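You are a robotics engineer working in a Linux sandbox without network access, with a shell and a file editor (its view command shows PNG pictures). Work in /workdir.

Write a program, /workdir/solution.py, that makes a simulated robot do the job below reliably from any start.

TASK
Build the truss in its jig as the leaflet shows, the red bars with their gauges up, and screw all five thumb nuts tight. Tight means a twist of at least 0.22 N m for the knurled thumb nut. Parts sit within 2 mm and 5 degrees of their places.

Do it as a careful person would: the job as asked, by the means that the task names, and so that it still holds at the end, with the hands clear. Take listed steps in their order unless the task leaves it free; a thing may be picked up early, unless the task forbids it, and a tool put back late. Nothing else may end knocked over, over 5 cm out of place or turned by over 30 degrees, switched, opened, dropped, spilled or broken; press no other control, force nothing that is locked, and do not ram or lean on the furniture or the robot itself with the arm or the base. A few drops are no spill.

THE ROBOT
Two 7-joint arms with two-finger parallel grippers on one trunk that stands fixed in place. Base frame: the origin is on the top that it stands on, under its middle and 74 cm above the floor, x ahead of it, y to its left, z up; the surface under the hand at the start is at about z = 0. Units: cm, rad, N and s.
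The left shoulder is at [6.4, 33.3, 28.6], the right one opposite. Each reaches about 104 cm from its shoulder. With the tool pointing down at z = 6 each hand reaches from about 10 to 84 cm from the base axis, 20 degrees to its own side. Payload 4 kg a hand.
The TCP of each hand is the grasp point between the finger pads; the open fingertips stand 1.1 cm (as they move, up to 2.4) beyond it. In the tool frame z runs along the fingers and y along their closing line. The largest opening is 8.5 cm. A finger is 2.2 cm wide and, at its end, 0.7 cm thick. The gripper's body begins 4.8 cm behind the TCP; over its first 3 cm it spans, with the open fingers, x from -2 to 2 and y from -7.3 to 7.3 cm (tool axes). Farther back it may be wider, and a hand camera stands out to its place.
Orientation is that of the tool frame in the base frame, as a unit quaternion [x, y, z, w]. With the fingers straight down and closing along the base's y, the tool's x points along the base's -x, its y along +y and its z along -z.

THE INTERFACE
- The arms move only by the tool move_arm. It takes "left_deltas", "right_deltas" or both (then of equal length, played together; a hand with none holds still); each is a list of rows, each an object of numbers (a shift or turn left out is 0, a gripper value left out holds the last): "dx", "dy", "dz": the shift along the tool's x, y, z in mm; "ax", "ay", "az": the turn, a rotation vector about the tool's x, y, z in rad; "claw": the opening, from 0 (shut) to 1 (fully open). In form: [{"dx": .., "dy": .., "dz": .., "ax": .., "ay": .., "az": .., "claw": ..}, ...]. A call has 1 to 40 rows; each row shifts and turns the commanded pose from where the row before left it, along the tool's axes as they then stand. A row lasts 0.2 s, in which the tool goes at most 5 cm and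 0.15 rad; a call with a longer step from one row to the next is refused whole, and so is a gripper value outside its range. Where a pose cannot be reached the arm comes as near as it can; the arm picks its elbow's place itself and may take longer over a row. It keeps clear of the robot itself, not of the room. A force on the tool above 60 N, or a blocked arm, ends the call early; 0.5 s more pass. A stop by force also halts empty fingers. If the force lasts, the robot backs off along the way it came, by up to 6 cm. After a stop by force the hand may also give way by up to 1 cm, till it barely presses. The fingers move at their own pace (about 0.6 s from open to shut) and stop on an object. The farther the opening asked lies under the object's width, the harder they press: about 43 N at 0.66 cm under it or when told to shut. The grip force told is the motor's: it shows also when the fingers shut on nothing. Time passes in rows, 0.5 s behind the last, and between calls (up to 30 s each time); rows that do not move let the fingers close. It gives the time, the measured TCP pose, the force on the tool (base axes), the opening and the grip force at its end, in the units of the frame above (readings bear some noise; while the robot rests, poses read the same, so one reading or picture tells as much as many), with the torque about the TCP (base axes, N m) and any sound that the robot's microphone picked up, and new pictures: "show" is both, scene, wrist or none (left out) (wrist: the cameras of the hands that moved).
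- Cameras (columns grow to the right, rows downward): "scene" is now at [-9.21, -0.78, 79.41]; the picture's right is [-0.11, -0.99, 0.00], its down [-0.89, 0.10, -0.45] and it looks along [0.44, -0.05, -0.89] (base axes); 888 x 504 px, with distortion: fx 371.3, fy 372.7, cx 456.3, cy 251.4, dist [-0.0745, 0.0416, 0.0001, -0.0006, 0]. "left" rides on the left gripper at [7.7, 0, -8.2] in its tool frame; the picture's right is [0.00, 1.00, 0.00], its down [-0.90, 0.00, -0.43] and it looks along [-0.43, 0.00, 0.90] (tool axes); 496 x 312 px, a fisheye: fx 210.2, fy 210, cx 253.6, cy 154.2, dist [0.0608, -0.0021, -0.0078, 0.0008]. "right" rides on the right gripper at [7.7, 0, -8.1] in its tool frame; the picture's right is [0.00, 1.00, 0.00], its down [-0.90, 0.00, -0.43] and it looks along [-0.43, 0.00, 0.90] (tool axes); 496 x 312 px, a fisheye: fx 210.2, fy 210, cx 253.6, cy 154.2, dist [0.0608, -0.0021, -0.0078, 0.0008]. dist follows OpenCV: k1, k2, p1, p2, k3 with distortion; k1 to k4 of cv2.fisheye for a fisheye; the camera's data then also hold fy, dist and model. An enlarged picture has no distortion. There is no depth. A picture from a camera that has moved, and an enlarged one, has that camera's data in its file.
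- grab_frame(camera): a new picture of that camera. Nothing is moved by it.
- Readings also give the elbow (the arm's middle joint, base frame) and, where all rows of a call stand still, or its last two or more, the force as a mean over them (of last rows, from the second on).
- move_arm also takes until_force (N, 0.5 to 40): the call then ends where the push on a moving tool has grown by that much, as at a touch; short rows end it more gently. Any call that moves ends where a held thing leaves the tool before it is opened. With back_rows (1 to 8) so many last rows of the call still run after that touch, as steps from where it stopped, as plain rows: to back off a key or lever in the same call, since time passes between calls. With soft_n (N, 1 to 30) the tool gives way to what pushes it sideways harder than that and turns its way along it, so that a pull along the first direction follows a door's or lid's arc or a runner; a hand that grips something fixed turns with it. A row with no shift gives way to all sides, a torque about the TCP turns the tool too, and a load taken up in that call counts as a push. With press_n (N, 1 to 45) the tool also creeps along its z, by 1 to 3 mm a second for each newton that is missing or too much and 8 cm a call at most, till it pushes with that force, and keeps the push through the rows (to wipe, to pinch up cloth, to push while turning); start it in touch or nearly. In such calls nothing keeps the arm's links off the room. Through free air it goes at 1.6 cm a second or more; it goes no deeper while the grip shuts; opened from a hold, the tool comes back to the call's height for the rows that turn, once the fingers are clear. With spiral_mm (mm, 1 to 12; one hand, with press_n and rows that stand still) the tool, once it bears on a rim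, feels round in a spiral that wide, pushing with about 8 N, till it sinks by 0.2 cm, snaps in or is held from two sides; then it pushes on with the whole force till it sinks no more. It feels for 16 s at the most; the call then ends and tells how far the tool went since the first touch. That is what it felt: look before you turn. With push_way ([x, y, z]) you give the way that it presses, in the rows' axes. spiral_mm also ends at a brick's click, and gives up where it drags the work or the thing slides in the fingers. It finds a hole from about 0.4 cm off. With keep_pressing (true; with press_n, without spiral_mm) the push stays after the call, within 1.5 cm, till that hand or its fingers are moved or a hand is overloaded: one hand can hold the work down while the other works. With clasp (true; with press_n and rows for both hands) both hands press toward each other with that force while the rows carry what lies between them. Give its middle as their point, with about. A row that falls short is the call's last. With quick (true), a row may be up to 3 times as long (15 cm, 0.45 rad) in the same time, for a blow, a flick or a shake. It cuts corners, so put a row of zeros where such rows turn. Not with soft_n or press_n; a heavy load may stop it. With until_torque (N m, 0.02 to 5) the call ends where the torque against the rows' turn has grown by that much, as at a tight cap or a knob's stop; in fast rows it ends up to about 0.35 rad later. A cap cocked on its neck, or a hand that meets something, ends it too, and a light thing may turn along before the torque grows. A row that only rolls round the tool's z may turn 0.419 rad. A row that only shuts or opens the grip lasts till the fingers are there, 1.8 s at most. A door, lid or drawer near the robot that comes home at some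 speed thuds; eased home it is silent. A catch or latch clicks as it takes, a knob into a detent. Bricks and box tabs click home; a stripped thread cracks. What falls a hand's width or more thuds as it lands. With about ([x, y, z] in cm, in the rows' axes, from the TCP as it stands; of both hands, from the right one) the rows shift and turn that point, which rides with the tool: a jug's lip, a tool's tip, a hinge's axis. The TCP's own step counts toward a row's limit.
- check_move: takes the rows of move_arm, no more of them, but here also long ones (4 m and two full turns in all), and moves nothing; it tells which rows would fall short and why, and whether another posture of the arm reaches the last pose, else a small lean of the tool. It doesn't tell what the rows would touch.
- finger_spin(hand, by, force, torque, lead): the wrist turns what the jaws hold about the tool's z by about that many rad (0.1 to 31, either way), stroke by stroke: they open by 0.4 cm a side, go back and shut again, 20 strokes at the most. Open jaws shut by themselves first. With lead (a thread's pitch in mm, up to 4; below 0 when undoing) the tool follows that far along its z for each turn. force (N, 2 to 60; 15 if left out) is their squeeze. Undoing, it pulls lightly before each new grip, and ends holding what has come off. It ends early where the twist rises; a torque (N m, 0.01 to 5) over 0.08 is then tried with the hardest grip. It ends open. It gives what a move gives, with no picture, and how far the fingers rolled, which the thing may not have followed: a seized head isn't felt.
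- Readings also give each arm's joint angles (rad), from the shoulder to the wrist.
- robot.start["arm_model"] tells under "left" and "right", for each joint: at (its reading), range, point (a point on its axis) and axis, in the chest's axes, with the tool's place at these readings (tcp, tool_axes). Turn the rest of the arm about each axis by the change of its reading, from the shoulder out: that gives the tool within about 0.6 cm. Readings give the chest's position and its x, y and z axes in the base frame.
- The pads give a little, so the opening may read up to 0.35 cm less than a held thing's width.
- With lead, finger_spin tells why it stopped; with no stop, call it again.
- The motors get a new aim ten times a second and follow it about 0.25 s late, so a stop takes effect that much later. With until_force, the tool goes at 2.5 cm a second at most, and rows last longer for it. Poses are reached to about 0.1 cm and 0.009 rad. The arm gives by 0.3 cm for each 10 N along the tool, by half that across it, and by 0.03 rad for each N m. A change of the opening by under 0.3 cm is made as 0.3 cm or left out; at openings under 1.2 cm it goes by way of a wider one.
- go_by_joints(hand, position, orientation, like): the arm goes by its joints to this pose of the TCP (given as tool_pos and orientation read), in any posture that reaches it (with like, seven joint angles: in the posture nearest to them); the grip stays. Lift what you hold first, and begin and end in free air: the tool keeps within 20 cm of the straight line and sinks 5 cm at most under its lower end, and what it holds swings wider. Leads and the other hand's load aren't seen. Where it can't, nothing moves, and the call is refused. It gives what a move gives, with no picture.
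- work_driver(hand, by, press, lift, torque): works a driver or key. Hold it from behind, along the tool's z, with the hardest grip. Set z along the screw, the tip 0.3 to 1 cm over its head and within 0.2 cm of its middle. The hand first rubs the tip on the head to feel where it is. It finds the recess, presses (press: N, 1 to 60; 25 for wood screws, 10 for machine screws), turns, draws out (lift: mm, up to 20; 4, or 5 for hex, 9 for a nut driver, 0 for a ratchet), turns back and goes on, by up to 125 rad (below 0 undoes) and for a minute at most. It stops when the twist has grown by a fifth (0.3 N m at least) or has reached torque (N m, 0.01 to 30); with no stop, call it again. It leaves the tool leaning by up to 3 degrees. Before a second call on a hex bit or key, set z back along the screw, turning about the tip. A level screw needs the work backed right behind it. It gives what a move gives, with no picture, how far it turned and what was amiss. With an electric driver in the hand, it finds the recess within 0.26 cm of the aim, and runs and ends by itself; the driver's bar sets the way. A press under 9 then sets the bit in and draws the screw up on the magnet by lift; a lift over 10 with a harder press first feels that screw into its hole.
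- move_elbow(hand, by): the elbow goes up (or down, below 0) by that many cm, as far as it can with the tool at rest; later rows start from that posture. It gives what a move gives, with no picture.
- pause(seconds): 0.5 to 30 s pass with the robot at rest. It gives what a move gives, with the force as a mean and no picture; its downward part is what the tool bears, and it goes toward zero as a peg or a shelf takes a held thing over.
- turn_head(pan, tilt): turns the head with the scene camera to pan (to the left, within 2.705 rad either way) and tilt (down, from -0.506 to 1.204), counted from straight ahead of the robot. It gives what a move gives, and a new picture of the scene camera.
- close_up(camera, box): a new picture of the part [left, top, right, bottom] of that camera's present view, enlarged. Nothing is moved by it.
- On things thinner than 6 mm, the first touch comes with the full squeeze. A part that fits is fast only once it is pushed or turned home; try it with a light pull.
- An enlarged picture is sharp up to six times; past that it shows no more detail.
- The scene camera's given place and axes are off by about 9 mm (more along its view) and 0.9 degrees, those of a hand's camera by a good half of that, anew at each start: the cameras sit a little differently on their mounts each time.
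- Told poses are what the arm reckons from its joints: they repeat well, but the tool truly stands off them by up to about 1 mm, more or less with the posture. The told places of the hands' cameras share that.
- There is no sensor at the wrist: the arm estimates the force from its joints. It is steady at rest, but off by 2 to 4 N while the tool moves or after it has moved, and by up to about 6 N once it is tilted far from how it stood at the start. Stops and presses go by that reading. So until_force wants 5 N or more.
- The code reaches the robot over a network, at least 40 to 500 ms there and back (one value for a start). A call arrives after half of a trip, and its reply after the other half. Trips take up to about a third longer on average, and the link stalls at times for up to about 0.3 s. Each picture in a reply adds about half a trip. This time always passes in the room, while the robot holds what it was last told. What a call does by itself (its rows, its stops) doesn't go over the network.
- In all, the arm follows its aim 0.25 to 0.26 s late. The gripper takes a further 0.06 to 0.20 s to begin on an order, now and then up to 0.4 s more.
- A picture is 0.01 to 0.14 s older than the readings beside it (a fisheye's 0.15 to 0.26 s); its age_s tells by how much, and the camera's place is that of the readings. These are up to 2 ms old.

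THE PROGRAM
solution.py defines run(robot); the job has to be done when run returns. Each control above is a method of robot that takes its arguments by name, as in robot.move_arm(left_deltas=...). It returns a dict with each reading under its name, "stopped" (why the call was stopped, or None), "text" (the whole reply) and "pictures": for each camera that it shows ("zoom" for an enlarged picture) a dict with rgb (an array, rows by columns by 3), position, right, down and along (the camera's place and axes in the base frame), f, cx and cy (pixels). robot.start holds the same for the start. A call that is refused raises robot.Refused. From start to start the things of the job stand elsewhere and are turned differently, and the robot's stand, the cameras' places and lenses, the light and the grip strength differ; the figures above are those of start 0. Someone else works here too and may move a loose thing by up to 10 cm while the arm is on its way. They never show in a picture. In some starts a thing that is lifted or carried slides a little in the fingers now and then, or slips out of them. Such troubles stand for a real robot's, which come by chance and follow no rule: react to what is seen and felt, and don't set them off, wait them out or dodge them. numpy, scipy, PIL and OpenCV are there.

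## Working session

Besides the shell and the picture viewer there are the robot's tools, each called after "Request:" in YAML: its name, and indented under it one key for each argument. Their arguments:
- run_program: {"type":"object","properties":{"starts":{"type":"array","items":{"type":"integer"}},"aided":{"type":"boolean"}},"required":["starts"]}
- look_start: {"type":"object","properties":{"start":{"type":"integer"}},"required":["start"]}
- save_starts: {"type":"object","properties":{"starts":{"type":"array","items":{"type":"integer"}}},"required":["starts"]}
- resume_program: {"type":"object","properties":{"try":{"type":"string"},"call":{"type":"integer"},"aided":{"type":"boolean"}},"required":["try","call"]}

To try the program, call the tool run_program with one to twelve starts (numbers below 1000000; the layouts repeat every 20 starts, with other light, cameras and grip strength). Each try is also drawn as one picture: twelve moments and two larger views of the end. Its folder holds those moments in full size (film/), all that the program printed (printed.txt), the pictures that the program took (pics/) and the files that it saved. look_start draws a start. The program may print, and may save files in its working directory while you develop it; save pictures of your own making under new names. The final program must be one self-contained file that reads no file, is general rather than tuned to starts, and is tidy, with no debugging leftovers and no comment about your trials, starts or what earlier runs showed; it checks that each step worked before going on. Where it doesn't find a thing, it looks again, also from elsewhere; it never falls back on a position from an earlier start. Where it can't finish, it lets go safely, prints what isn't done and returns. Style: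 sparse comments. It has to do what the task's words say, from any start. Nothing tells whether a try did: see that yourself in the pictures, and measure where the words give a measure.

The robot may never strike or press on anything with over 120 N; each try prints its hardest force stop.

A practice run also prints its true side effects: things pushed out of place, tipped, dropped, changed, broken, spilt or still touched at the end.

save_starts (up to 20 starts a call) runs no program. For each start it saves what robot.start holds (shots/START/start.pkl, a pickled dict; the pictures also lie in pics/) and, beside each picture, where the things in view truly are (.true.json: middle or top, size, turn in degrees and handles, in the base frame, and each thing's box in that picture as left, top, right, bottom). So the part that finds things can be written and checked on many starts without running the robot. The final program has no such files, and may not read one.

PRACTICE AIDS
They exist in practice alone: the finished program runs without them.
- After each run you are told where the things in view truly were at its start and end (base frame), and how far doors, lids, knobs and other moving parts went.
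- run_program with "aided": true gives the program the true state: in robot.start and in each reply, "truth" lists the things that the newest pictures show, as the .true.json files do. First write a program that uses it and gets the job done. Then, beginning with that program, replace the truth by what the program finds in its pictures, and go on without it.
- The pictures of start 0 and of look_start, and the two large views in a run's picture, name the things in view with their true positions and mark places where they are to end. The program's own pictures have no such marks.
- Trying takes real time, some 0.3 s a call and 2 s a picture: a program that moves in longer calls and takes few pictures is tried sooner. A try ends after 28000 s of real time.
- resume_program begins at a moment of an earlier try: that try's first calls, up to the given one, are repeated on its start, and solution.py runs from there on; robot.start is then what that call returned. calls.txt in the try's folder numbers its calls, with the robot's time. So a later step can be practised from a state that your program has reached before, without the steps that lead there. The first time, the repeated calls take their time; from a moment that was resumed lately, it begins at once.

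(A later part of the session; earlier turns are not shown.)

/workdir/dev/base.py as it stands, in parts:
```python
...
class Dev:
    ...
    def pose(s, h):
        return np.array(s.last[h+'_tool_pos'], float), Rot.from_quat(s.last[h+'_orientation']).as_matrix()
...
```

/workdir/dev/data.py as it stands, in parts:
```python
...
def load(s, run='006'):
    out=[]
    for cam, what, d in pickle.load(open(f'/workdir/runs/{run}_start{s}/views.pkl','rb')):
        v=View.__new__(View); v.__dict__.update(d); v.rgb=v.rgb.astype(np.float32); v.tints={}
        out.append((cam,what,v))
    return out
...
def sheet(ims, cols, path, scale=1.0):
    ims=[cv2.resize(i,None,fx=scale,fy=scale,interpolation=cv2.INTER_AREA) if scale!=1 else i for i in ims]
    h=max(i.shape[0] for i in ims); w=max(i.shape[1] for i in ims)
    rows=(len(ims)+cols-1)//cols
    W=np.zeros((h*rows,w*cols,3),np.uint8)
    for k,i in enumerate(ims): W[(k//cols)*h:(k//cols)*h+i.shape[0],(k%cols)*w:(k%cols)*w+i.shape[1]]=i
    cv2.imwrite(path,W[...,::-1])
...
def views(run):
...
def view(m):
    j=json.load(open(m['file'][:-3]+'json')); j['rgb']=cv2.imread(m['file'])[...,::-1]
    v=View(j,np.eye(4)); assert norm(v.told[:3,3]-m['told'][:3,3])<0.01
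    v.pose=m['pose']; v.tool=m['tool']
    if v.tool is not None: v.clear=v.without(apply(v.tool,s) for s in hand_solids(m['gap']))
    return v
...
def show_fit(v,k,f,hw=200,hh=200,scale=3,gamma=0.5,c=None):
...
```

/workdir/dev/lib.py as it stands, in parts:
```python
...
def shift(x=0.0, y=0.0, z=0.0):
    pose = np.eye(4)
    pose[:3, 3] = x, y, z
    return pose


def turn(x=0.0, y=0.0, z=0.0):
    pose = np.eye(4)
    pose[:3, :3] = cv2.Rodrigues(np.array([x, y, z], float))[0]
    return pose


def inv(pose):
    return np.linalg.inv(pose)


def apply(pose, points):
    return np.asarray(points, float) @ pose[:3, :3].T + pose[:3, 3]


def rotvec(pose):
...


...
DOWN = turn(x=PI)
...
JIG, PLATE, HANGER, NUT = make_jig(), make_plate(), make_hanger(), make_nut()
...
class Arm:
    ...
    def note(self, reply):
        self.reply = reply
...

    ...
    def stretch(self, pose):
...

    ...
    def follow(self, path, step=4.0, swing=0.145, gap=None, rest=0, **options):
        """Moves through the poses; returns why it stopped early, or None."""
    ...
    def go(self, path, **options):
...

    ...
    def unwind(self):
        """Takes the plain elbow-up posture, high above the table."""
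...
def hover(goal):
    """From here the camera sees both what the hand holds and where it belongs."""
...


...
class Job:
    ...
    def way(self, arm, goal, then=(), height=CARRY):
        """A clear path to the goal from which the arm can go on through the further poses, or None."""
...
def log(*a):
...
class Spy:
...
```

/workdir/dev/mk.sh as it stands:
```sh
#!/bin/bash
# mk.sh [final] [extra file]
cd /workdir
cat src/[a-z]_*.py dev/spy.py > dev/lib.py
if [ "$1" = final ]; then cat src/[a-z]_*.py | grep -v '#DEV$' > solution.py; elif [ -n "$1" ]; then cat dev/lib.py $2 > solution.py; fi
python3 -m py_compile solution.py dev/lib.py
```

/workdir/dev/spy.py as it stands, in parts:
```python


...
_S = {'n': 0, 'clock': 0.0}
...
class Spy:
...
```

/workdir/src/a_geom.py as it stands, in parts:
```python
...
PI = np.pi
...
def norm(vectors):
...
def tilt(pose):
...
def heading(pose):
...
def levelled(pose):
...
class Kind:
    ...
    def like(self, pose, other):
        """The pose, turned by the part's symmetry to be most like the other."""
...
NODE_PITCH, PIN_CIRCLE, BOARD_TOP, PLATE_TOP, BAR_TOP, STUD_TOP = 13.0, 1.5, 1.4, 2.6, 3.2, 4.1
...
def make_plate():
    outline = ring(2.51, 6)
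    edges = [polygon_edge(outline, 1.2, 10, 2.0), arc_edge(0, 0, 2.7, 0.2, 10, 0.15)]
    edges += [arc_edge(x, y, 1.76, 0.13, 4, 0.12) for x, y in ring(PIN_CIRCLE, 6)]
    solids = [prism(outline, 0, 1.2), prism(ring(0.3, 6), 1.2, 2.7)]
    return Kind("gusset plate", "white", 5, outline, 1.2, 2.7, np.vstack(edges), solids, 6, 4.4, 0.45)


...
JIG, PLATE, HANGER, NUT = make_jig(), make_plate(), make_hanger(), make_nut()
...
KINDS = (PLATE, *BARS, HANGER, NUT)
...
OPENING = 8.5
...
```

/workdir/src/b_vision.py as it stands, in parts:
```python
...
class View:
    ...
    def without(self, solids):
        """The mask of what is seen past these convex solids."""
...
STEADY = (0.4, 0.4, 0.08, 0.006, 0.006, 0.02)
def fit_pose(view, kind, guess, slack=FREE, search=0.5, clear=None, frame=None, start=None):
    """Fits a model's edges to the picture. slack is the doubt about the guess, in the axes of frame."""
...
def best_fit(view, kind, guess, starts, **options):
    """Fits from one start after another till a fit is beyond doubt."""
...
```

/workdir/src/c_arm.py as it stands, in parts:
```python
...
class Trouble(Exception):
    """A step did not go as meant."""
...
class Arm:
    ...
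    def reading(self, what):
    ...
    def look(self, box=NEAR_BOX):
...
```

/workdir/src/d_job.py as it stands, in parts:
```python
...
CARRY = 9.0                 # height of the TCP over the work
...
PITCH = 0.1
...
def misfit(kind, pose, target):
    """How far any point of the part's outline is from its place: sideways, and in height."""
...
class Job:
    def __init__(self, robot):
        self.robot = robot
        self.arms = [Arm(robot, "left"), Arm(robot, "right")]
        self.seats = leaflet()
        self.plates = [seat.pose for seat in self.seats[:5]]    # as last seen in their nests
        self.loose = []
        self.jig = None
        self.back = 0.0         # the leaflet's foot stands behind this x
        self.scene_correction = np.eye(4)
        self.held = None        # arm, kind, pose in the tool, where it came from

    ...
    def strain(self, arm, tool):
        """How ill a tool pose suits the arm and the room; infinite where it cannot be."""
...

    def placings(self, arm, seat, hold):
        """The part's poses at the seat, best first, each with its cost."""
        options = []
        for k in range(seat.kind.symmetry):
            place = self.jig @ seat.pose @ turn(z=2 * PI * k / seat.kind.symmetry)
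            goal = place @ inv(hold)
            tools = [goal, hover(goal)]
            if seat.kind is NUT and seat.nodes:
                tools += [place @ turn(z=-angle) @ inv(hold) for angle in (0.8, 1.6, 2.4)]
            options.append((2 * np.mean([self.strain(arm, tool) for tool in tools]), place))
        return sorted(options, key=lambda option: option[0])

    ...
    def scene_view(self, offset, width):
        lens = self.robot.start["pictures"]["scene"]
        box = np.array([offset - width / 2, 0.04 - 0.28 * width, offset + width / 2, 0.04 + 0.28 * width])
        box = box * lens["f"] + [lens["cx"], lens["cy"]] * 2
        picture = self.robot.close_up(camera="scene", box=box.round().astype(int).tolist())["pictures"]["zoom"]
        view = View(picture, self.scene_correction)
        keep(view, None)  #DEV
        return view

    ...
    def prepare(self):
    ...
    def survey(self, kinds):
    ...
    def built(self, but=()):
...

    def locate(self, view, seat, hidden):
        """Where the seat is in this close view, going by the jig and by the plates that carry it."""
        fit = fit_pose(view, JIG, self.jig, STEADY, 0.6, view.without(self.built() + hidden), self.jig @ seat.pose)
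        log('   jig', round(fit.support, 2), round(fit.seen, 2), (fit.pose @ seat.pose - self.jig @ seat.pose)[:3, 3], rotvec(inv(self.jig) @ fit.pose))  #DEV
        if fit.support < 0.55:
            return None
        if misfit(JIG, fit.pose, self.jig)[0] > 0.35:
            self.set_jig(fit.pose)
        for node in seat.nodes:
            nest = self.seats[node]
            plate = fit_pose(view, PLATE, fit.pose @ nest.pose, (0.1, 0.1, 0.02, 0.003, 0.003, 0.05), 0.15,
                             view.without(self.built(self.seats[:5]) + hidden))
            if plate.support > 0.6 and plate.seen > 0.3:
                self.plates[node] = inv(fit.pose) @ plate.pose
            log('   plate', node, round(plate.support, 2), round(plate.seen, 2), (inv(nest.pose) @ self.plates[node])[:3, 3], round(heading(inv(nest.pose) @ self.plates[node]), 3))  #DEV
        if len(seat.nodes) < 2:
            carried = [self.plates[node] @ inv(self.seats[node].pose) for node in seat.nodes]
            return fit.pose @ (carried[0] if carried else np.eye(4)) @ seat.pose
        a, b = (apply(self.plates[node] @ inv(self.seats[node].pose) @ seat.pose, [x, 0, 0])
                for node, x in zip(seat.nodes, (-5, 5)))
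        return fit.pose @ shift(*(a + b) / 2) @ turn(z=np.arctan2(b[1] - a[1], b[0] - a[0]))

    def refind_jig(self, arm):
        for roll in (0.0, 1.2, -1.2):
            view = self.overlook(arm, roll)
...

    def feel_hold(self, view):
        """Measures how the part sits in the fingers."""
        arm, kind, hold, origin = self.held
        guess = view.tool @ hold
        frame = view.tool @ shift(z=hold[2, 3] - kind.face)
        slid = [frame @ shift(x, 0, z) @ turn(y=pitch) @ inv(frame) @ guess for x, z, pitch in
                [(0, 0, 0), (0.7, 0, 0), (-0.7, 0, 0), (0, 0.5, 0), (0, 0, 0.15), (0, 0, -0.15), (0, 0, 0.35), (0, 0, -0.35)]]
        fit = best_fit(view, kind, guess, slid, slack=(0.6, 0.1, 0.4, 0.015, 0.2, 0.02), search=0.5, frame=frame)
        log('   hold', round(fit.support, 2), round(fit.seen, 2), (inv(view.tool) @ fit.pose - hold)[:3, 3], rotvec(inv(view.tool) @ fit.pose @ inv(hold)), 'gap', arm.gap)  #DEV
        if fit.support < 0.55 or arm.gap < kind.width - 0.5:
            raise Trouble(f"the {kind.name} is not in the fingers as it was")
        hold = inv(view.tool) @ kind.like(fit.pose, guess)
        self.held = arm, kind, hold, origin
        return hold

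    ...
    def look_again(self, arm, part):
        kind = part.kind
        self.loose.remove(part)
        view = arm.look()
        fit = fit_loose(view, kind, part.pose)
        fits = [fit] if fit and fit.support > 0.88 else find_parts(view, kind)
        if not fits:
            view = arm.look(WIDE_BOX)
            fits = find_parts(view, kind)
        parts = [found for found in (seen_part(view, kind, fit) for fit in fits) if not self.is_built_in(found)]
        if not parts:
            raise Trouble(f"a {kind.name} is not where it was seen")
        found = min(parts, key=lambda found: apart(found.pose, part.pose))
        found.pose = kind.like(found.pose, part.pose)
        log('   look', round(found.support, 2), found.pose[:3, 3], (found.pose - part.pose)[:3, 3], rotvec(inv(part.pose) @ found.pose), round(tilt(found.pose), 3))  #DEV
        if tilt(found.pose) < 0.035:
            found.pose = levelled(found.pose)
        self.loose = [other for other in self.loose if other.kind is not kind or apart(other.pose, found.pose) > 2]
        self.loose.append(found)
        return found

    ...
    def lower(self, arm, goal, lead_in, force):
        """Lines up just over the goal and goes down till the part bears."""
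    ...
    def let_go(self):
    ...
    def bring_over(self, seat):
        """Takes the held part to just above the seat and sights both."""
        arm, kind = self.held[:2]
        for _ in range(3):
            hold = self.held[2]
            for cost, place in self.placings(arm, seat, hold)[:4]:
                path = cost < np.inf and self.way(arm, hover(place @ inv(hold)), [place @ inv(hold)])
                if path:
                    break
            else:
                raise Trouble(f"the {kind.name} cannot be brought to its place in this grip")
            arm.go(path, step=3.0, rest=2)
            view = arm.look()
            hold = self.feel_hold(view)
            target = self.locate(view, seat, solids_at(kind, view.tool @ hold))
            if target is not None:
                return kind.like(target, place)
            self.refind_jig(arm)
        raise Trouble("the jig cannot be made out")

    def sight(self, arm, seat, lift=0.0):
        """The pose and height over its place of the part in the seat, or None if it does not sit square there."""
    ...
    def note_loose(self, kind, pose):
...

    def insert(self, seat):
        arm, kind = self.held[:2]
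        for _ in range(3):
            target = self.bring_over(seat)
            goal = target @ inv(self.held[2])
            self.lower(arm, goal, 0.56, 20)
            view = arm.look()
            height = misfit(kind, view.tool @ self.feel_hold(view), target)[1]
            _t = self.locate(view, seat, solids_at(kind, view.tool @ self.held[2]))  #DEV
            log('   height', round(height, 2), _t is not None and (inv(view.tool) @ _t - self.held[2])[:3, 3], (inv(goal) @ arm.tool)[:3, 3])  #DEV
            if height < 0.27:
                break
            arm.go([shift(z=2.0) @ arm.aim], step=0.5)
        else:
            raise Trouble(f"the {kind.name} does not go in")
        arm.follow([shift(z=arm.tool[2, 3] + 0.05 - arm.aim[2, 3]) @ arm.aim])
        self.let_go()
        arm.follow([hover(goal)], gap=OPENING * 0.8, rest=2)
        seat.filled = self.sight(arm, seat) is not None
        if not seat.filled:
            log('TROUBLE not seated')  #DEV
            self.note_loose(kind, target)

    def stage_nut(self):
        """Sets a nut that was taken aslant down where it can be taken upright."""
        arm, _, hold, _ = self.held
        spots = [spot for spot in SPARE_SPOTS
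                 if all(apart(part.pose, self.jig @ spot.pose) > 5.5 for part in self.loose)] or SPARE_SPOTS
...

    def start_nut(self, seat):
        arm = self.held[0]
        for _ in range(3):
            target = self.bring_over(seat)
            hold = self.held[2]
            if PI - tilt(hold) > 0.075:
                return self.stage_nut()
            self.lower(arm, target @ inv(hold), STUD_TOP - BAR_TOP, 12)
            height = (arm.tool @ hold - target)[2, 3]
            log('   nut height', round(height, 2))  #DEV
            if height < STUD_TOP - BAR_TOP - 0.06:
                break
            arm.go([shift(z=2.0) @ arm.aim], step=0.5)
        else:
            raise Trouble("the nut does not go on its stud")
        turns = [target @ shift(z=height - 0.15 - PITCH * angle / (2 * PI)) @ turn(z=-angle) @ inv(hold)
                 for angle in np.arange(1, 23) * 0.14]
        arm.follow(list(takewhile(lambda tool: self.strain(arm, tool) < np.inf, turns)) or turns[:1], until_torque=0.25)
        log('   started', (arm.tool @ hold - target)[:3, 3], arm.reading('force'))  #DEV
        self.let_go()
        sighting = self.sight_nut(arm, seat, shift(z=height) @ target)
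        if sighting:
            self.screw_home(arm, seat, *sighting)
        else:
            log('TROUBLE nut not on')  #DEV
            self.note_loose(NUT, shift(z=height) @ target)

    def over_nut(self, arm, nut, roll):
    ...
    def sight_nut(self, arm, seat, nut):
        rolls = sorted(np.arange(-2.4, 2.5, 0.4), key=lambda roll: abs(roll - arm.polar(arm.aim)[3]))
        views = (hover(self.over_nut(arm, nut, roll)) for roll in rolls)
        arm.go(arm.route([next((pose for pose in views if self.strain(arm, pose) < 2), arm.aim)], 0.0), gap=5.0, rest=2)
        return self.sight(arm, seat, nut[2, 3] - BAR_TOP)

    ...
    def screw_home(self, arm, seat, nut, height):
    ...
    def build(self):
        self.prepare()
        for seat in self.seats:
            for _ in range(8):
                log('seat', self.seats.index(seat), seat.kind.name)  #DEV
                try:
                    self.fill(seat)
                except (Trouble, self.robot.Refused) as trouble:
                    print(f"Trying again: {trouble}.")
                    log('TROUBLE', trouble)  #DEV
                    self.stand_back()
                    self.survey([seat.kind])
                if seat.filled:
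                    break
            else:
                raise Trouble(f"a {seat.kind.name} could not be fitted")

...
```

View /workdir/v/a.png

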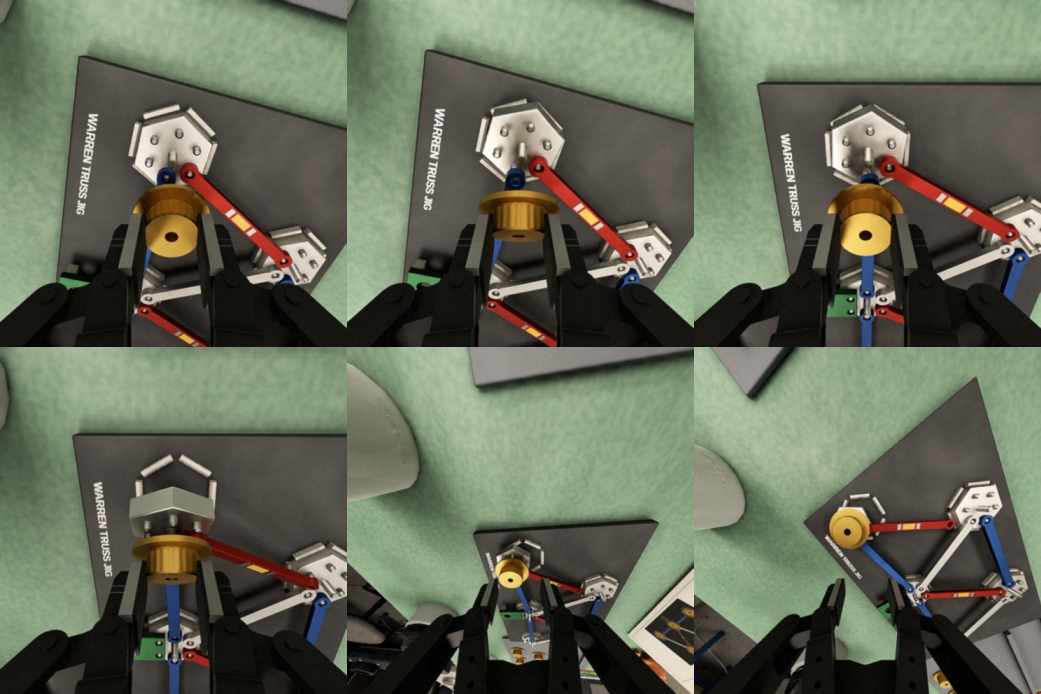

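```bash
cd /workdir && cat > dev/x_ctl.py <<'E'

def run(robot):
    robot = Spy(robot); job = Job(robot); job.back=45
    for arm in job.arms: arm.unwind()
    rng=np.random.default_rng(1)
    for arm in job.arms:
        for i in range(9):
            x,y=rng.uniform(20,36),rng.uniform(-16,16); roll=rng.uniform(-1.5,1.5)
            b=np.arctan2(y-arm.shoulder[1],x-arm.shoulder[0])
            goal=shift(x,y,8)@turn(z=b+roll)@DOWN
            if arm.stretch(goal)<26: continue
            path=job.way(arm,shift(z=1)@hover(goal),height=12)
            if not path: continue
            arm.go(path,rest=2)
            out=[]
            def err(): 
                e=turn(z=-b)[:3,:3]@(arm.tool-goal)[:3,3]; return np.r_[e[:2]*100,rotvec(inv(goal)@arm.tool)[2]*500].round().astype(int)
            arm.go([shift(z=1.9)@goal,shift(z=1.1)@goal],step=0.5,until_force=12); out.append(err())
            for z in (0.95,0.8,0.7):
                arm.aim=arm.tool
                arm.follow([shift(z=z)@goal]); out.append(err())
            arm.follow([shift(z=0.4)@goal],step=0.13,until_force=12); out.append(err())
            arm.follow([goal],step=0.13,until_force=12); out.append(err())
            arm.note(robot.pause(seconds=2)); out.append(err())
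            log(arm.name[0],round(arm.stretch(goal)),*out,round(arm.tool[2,3]-8,2))
E
dev/mk.sh dev dev/x_ctl.py
```

```text
(no output)
```

Request:
run_program:
  starts: [0]

```text
start 0: the program ran to its end; ended at 257 s after 168 calls; force stops 0; side effects: none; picture: runs/011_start0/film.png
truly, at the start (base frame, cm): truss jig middle [31.2, -3.9, 1.3], turned 171.0 degrees; gusset plate middle [43.5, 32.7, 2.2], turned -90.0 degrees; gusset plate middle [43.1, 19.1, 1.9], turned 175.0 degrees; gusset plate middle [34.9, 34.9, 2.2], turned -147.0 degrees; gusset plate middle [35.0, 24.3, 2.2], turned -90.0 degrees; gusset plate middle [21.8, 33.5, 2.0], turned -74.0 degrees; chord bar middle [42.5, -24.3, 2.1], turned 0.0 degrees; chord bar middle [42.5, -34.5, 2.1], turned 0.0 degrees; chord bar middle [42.5, -41.3, 2.1], turned 0.0 degrees; plain bar middle [42.5, -31.1, 2.1], turned 0.0 degrees; plain bar middle [42.5, -44.7, 2.1], turned 0.0 degrees; gauged bar middle [42.5, -27.7, 2.1], turned 0.0 degrees; gauged bar middle [42.5, -37.9, 2.1], turned 0.0 degrees; load hanger middle [26.7, 24.3, 1.9], turned -90.0 degrees; knurled thumb nut middle [30.6, -27.3, 1.6], turned -70.0 degrees; knurled thumb nut middle [31.5, -34.5, 1.6], turned -90.0 degrees
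truly, at the end (base frame, cm): truss jig middle [31.2, -3.9, 1.3], turned 171.0 degrees; gusset plate middle [43.5, 32.7, 2.2], turned -90.0 degrees; gusset plate middle [43.1, 19.1, 1.9], turned 175.0 degrees; gusset plate middle [34.9, 34.9, 2.2], turned -147.0 degrees; gusset plate middle [35.0, 24.3, 2.2], turned -90.0 degrees; gusset plate middle [21.8, 33.5, 2.0], turned -74.0 degrees; chord bar middle [42.5, -24.3, 2.1], turned 0.0 degrees; chord bar middle [42.5, -34.5, 2.1], turned 0.0 degrees; chord bar middle [42.5, -41.3, 2.1], turned 0.0 degrees; plain bar middle [42.5, -31.1, 2.1], turned 0.0 degrees; plain bar middle [42.5, -44.7, 2.1], turned 0.0 degrees; gauged bar middle [42.5, -27.7, 2.1], turned 0.0 degrees; gauged bar middle [42.5, -37.9, 2.1], turned 0.0 degrees; load hanger middle [26.7, 24.3, 1.9], turned -90.0 degrees; knurled thumb nut middle [30.6, -27.3, 1.6], turned -70.0 degrees; knurled thumb nut middle [31.5, -34.5, 1.6], turned -90.0 degrees
```

```bash
cd /workdir && cat runs/011_start0/log.txt | cut -c1-160
```

```text
14/35 l 31 [ 2 -3  0] [ 1 -5  0] [-2  4  0] [4 5 0] [-5  4  0] [-3  4  0] [-1  5  0] -0.03
23/47 l 50 [ 2 -7 -2] [-5  2  3] [ 0 -8 -2] [ 1 10 -2] [ 4  9 -2] [ 1  5 -2] [ 3  6 -2] 0.04
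32/59 l 46 [10  2 -2] [-12  -3   3] [7 0 3] [ 3 -2 -2] [-2  6 -2] [-4 -1 -2] [-3 -1 -2] 0.0
41/72 l 31 [ 1 -4 -3] [ 3 -4  2] [-8  1 -3] [7 2 2] [9 5 2] [9 4 2] [9 4 2] 0.04
50/84 l 32 [2 0 3] [ 4  3 -2] [2 3 0] [ 0 -3  4] [-2 -3  4] [ 2 -4  4] [ 3 -3  4] -0.01
59/96 l 51 [-1 -2  2] [-2  0  2] [ 7 -1 -3] [-5  4 -2] [-4  1  2] [-1  2  2] [-1  2  2] 0.05
68/109 l 45 [-5  3  2] [ 9  4 -2] [-10  -3   3] [ 2 -7 -3] [-1 -2 -2] [ 6 -1 -3] [ 6 -1 -3] -0.01
77/121 l 40 [-2 -2 -1] [ 1 -4 -1] [1 2 2] [-2  5 -3] [ 2  5 -2] [ 4  3 -2] [ 4  3 -2] 0.02
86/134 l 40 [-3  6 -2] [ 5 -2 -1] [ 2 -3 -1] [-6  5  2] [-3  5  3] [0 0 3] [0 0 3] -0.02
96/156 r 31 [ 2 -2  0] [ 0 -2  0] [ 0 -5  0] [ 3 10  0] [ 2 10  0] [-1  8  0] [0 8 0] 0.03
105/169 r 32 [ 8  9 -1] [-4 -2 -1] [-5 -1 -1] [ 5  7 -1] [ 6  2 -1] [ 6 -1 -1] [ 7 -1 -1] 0.02
114/182 r 46 [2 2 0] [5 2 2] [-3 -2 -2] [-5  1 -2] [-3  0 -2] [ 1  1 -2] [ 1  1 -2] 0.02
123/195 r 38 [ 0 -2 -1] [-2 -6 -1] [ 4 11 -1] [-4 -1  3] [ 0 -1  4] [-1 -3  4] [ 0 -3  4] 0.01
132/208 r 42 [2 0 2] [ 2  2 -2] [ 0 -1  2] [-1  1 -2] [-2 -4 -2] [-4 -5 -2] [-3 -5 -2] 0.02
141/221 r 36 [ 3 -5 -1] [-3  6  1] [ 3 -6  1] [-6  3  1] [0 2 1] [6 2 1] [6 1 1] 0.07
150/232 r 41 [ 1  1 -3] [-4  5  2] [ 7 -8  2] [-4  3 -3] [-6  4 -3] [-2  5 -3] [-2  5 -3] 0.02
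159/244 r 47 [ 0  5 -4] [-5  4  1] [ 0 -8  1] [ 4 10  1] [5 9 1] [-1  9  1] [-1  9  1] 0.08
168/257 r 37 [-2  7  1] [ 6 -2  1] [-1 -4  1] [4 5 1] [1 3 1] [2 3 1] [3 2 1] 0.04
```

```bash
cd /workdir/dev && cat > t.py <<'E'
from data import *
ims=[]
for s,n,j in ((17,129,(26.207,1.031,0.0673)),(17,168,(26.207,1.031,0.0673)),(0,135,(31.848,0.41,2.9918)),(0,809,(31.8,0.8,2.9918))):
    v=view(views(f'010_start{s}')[n]); J=shift(*j[:2])@turn(z=j[2])
    f=fit_pose(v,JIG,J,STEADY,0.6); print(f.support,f.seen)
    ims.append(show_fit(v,JIG,f,248,248,1,1.0,c=apply(v.pose,[0,0,10])))
sheet(ims,2,'../v/a.png')
E
OMP_NUM_THREADS=1 python3 t.py
```

```text
0.7207792207792207 0.5746268656716418
0.7419354838709677 0.5783582089552238
0.7610062893081762 0.5932835820895522
0.38823529411764707 0.3269230769230769
```

View /workdir/v/a.png

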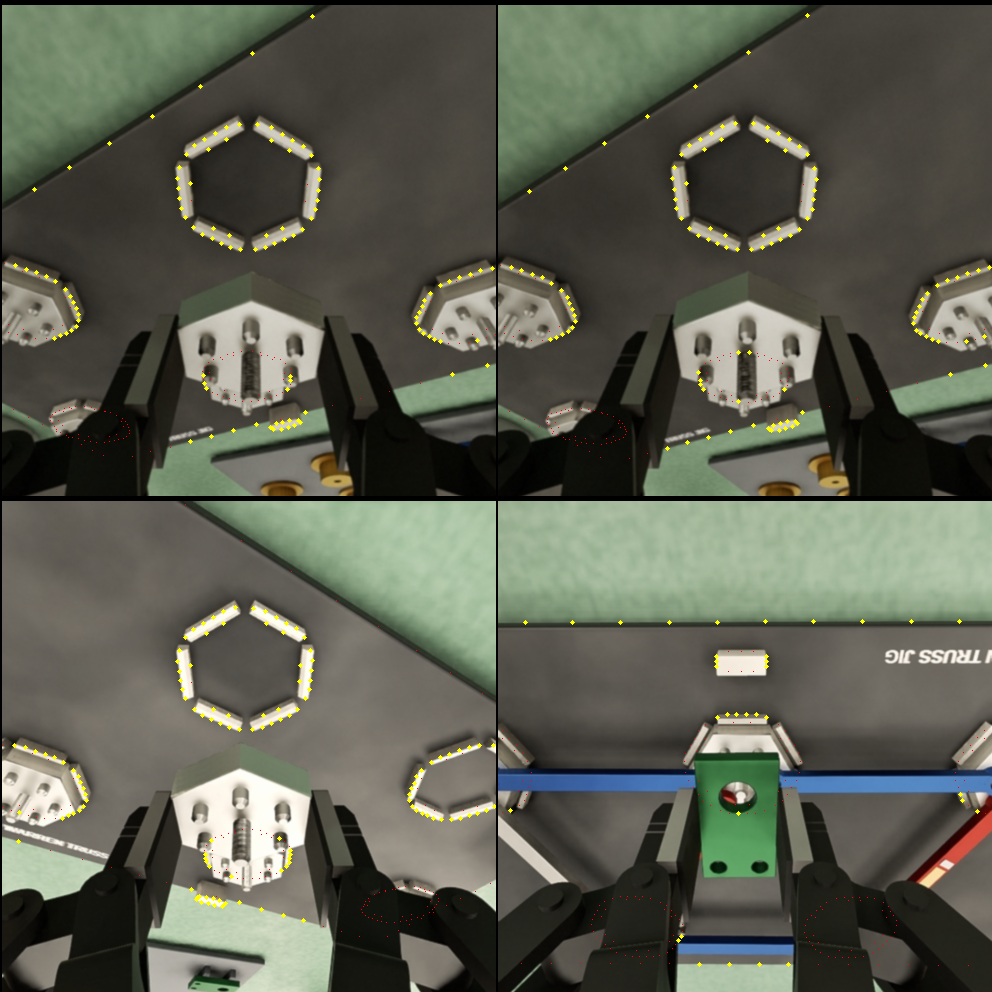

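```bash
cd /workdir/dev && cat > t.py <<'E'
from data import *
ims=[]
for s,n in ((17,129),(0,135),(0,809),(0,75),(14,227),(3,211)):
    v=view(views(f'010_start{s}')[n])
    im=(255*(v.rgb/255)**0.6).astype(np.uint8).copy()
    c,_=cv2.findContours(v.clear,cv2.RETR_LIST,cv2.CHAIN_APPROX_NONE); cv2.drawContours(im,c,-1,(255,0,0),1)
    ims.append(im[250:])
sheet(ims,2,'../v/a.png')
E
OMP_NUM_THREADS=1 python3 t.py
```

```text
(no output)
```

View /workdir/v/a.png

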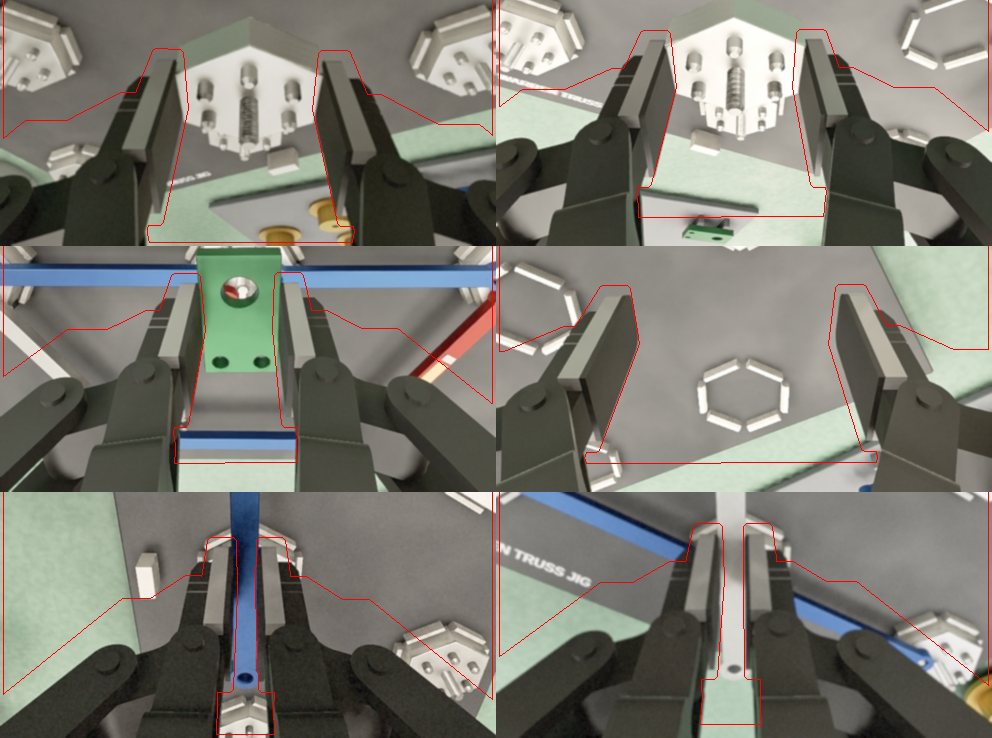

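```bash
cd /workdir && cat > dev/ed.py <<'E'
import re
class Src:
    def __init__(s,p): s.p='/workdir/src/'+p; s.t=open(s.p).read()
    def rep(s,a,b):
        assert s.t.count(a)==1,(s.t.count(a),a); s.t=s.t.replace(a,b); s.save()
    def fn(s,name,new):
        """replace a def (method or function) by new text"""
        m=re.search(r'^( *)def '+name+r'\(.*?\n(?=\n+(?:\1| {0,3})\S|\Z)',s.t,re.S|re.M); assert m,name
        new=new.strip('\n')
        s.t=s.t[:m.start()]+(new+'\n'+s.t[m.end():] if new else s.t[m.end():].lstrip('\n')); s.save()
    def save(s): open(s.p,'w').write(s.t)
G,V,A,J=(Src(p) for p in ('a_geom.py','b_vision.py','c_arm.py','d_job.py'))
E
cd dev && python3 - <<'E'
from ed import *
G.rep("solids, 6, 4.4, 0.45)","solids, 6, 4.4, 0.62)")
J.fn('hover','''
def hover(goal, node):
    """From here the camera sees both what the hand holds and the node where it belongs."""
    ahead = goal[:2, 0] / norm(goal[:2, 0])
    back = np.clip(2.5 - (node - goal[:2, 3]) @ ahead, 0.5, 6.0).min()
    return shift(*-back * ahead, max(CARRY - goal[2, 3], 3.0)) @ goal
''')
J.fn('hover','')
J.rep("        self.plates = [seat.pose for seat in self.seats[:5]]    # as last seen in their nests\n","")
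J.rep("""    def placings(self, arm, seat, hold):""",'''    def hover(self, goal, seat):
        """From here the camera sees both what the hand holds and where it belongs."""
        ahead = goal[:2, 0] / norm(goal[:2, 0])
        lead = max(((self.jig @ self.seats[node].pose - goal)[:2, 3] @ ahead for node in seat.nodes), default=0.0)
        return shift(*min(lead - 2.5, -0.5) * ahead, max(CARRY - goal[2, 3], 3.0)) @ goal

    def placings(self, arm, seat, hold):''')
J.rep("tools = [goal, hover(goal)]","tools = [goal, self.hover(goal, seat)]")
J.rep("self.way(arm, hover(place @ inv(hold)), [place @ inv(hold)])","self.way(arm, self.hover(place @ inv(hold), seat), [place @ inv(hold)])")
J.fn('locate','''
    def locate(self, view, seat, hidden):
        """Where the seat is in this close view, going by the jig and by the plates that carry it."""
        def near_part(solids):
            clear = view.without(solids + hidden)
            clear[int(0.72 * len(clear)):] = 0
            return clear

        fit = fit_pose(view, JIG, self.jig, STEADY, 0.6, near_part(self.built()), self.jig @ seat.pose)
        log('   jig', round(fit.support, 2), round(fit.seen, 2), (fit.pose @ seat.pose - self.jig @ seat.pose)[:3, 3], rotvec(inv(self.jig) @ fit.pose))  #DEV
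        if fit.support < 0.55 or misfit(JIG, fit.pose, self.jig)[0] > 0.6:
            return None
        places = []
        for node in seat.nodes:
            nest = self.seats[node].pose
            plate = fit_pose(view, PLATE, fit.pose @ nest, (0.1, 0.1, 0.02, 0.003, 0.003, 0.03), 0.15,
                             near_part(self.built(self.seats[:5])))
            log('   plate', node, round(plate.support, 2), round(plate.seen, 2), (inv(fit.pose @ nest) @ plate.pose)[:3, 3], round(heading(inv(fit.pose @ nest) @ plate.pose), 3))  #DEV
            places.append((plate.pose @ inv(nest) if plate.support > 0.65 and plate.seen > 0.4 else fit.pose) @ seat.pose)
        if len(places) < 2:
            return places[0] if places else fit.pose @ seat.pose
        a, b = (apply(inv(fit.pose) @ place, [x, 0, 0]) for place, x in zip(places, (-5, 5)))
        return fit.pose @ shift(*(a + b) / 2) @ turn(z=np.arctan2(b[1] - a[1], b[0] - a[0]))
''')
J.fn('feel_hold','''
    def measure_hold(self, view):
        """Measures how the part sits in the fingers."""
        arm, kind, hold, origin = self.held
        guess = view.tool @ hold
        frame = view.tool @ shift(z=hold[2, 3] - kind.face)
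        slid = [frame @ shift(x, 0, z) @ turn(y=pitch) @ inv(frame) @ guess for x, z, pitch in
                [(0, 0, 0), (0.7, 0, 0), (-0.7, 0, 0), (0, 0.5, 0), (0, 0, 0.15), (0, 0, -0.15), (0, 0, 0.35), (0, 0, -0.35)]]
        fit = best_fit(view, kind, guess, slid, slack=(0.6, 0.1, 0.4, 0.01, 0.2, 0.02), search=0.5, frame=frame)
        _free = fit  #DEV
        if abs(rotvec(inv(frame) @ fit.pose @ inv(guess) @ frame)[1]) < 0.045:
            firm = best_fit(view, kind, guess, [guess, fit.pose], slack=(0.15, 0.1, 0.15, 0.005, 0.004, 0.02),
                            search=0.12, frame=frame)
            fit = firm if firm.support > fit.support - 0.1 else fit
        log('   hold', round(fit.support, 2), round(fit.seen, 2), (inv(view.tool) @ fit.pose - hold)[:3, 3], rotvec(inv(view.tool) @ fit.pose @ inv(hold)), 'gap', arm.gap, 'free', round(_free.support, 2), rotvec(inv(view.tool) @ _free.pose @ inv(hold))[1].round(3))  #DEV
        if fit.support < 0.5 or arm.gap < kind.width - 0.5:
            raise Trouble(f"the {kind.name} is not in the fingers as it was")
        hold = inv(view.tool) @ kind.like(fit.pose, guess)
        self.held = arm, kind, hold, origin
        return hold
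''')
J.rep("hold = self.feel_hold(view)\n            target","hold = self.measure_hold(view)\n            target")
J.rep("""        if tilt(found.pose) < 0.035:
            found.pose = levelled(found.pose)
""","""        if tilt(found.pose) < 0.045:
            found.pose = fit_pose(view, kind, levelled(found.pose), (0.3, 0.3, 0.3, 0.002, 0.002, 0.05), 0.12).pose
            log('   level', found.pose[:3, 3])  #DEV
""")
J.fn('insert','''
    def insert(self, seat):
        arm, kind = self.held[:2]
        for nudge in (0.0, 0.0, 0.12, -0.12):
            target = self.bring_over(seat)
            goal = target @ inv(self.held[2]) @ shift(x=nudge)
            self.lower(arm, goal, 0.56, 20)
            height = arm.tool[2, 3] - goal[2, 3]
            if 0.2 < height < 0.45:
                view = arm.look()
                height = misfit(kind, view.tool @ self.measure_hold(view), target)[1]
            log('   height', round(height, 2))  #DEV
            if height < 0.28:
                break
            arm.go([shift(z=2.0) @ arm.aim], step=0.5)
        else:
            raise Trouble(f"the {kind.name} does not go in")
        arm.follow([shift(z=arm.tool[2, 3] + 0.05 - arm.aim[2, 3]) @ arm.aim])
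        self.let_go()
        for rise in (0.0, 2.0):
            arm.follow([shift(z=rise) @ self.hover(goal, seat)], gap=OPENING * 0.8, rest=2)
            if self.sight(arm, seat):
                seat.filled = True
                return
        log('TROUBLE not seated')  #DEV
        self.note_loose(kind, target)
''')
J.fn('start_nut','''
    def start_nut(self, seat):
        """Sets the nut on its stud and gives it half a turn. It may catch at once, so it is never lifted again."""
        arm = self.held[0]
        target = self.bring_over(seat)
        hold = self.held[2]
        if PI - tilt(hold) > 0.075:
            return self.stage_nut()
        target = target @ shift(*getattr(self, 'off', (0, 0)))  #DEV
        self.lower(arm, target @ inv(hold), STUD_TOP - BAR_TOP, 10)
        height = (arm.tool @ hold - target)[2, 3]
        log('   nut height', round(height, 2))  #DEV
        turns = [target @ shift(z=height - 0.15 - PITCH * angle / (2 * PI)) @ turn(z=-angle) @ inv(hold)
                 for angle in np.arange(1, 23) * 0.14]
        arm.follow(list(takewhile(lambda tool: self.strain(arm, tool) < np.inf, turns)) or turns[:1], until_torque=0.25)
        log('   started', (arm.tool @ hold - target)[:3, 3], arm.reading('force'))  #DEV
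        self.let_go()
        sighting = self.sight_nut(arm, seat, shift(z=height) @ target)
        if sighting:
            self.screw_home(arm, seat, *sighting)
        else:
            log('TROUBLE nut not on')  #DEV
            self.note_loose(NUT, shift(z=height) @ target)
''')
J.rep("views = (hover(self.over_nut(arm, nut, roll)) for roll in rolls)","views = (self.hover(self.over_nut(arm, nut, roll), seat) for roll in rolls)")
J.rep("""                log('seat', self.seats.index(seat), seat.kind.name)  #DEV
""","""                log('seat', self.seats.index(seat), seat.kind.name)  #DEV
                dump(self)  #DEV
""")
J.rep("""        self.prepare()
        for seat in self.seats:
""","""        self.prepare()
        for seat in self.seats:
            if seat.filled: continue  #DEV
""")
E
cat >> spy.py <<'E'
def dump(job):
    with open('states.pkl', 'ab') as f:
        _pickle.dump(dict(n=_S['n'], corr=[a.correction.tolist() for a in job.arms], scene=job.scene_correction.tolist(), jig=job.jig.tolist(), back=float(job.back),
                          filled=[s.filled for s in job.seats], tight=[s.tight for s in job.seats], lens={k: float(job.lens[k]) for k in ('f', 'cx', 'cy')}), f)
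E
python3 - <<'E'
from ed import *
J.rep("""        lens = self.robot.start["pictures"]["scene"]
""","")
J.rep("""box * lens["f"] + [lens["cx"], lens["cy"]] * 2""","""box * self.lens["f"] + [self.lens["cx"], self.lens["cy"]] * 2""")
J.rep("""        self.scene_correction = np.eye(4)
""","""        self.lens = robot.start["pictures"]["scene"]
        self.scene_correction = np.eye(4)
""")
E
cat > resume.py <<'E'
# resume.py RUN N [extra.py] -> builds solution.py that goes on from the state dumped at call N
import sys,pickle,os,json,subprocess
run,n=sys.argv[1],int(sys.argv[2]); d='/workdir/runs/'+run; st=None
if os.path.exists(d+'/states.pkl'):
    with open(d+'/states.pkl','rb') as f:
        while True:
            try: s=pickle.load(f)
            except EOFError: break
            if s['n']<=n: st=s
else: st=pickle.load(open(d+'/state.pkl','rb'))
open('/workdir/dev/x_res.py','w').write(f'''

_ST={st!r}
_S['n']={n}
_init=Job.__init__
def _i(self,robot):
    robot.start=dict(robot.start); robot.start['pictures']=dict(scene=_ST['lens']); _init(self,robot)
Job.__init__=_i
def _prep(self):
    for a,c in zip(self.arms,_ST['corr']): a.correction=np.array(c)
    self.scene_correction=np.array(_ST['scene']); self.jig=np.array(_ST['jig']); self.back=_ST['back']
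    for s,f,t in zip(self.seats,_ST['filled'],_ST['tight']): s.filled,s.tight=f,t
    self.survey([k for k in KINDS if any(s.kind is k and not s.filled for s in self.seats)])
Job.prepare=_prep
'''+(open(sys.argv[3]).read() if len(sys.argv)>3 else ''))
subprocess.run(['/workdir/dev/mk.sh','dev','/workdir/dev/x_res.py'])
E
./mk.sh; cat > t.py <<'E'
from data import *
V=views('010_start14'); c=lambda n:(inv(V[n]['told'])@V[n]['pose']).tolist()
j=json.load(open('../shots/14/pics/000_scene.json')); print(j.keys())
st=dict(corr=[c(635),c(227)],scene=c(43),jig=(shift(22.03,13.6)@turn(z=-1.5216)).tolist(),back=43.,filled=[True]*13+[False]*5,tight=[False]*18,lens={k:j[k] for k in ('f','cx','cy')})
print(np.array(st['corr'])[:,:3,3])
pickle.dump(st,open('../runs/010_start14/state.pkl','wb'))
E
python3 t.py; cat > x_nut.py <<'E'
_fill=Job.fill; _seen=set()
def _f(self,seat):
    i=self.seats.index(seat)
    self.off=(0,0) if i in _seen else {13:(0,0),14:(0.15,0),15:(0,0.25),16:(0.35,0),17:(0,0)}[i]; _seen.add(i)
    return _fill(self,seat)
Job.fill=_f
E
python3 resume.py 010_start14 685 x_nut.py; sed -n '683,688p' ../runs/010_start14/calls.txt | cut -c1-100
```

```text
dict_keys(['position', 'right', 'down', 'along', 'f', 'cx', 'cy', 'fy', 'dist', 'model', 'age_s'])
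[[ 0.07  -0.001 -0.269]
 [ 0.043 -0.504 -0.417]]
683 1064.1 s move_arm
684 1065.4 s move_arm
685 1065.5 s close_up
686 1070.0 s move_arm
687 1070.2 s check_move
688 1074.9 s move_arm
```

```bash
cd /workdir && dev/mk.sh dev
```

```text
(no output)
```

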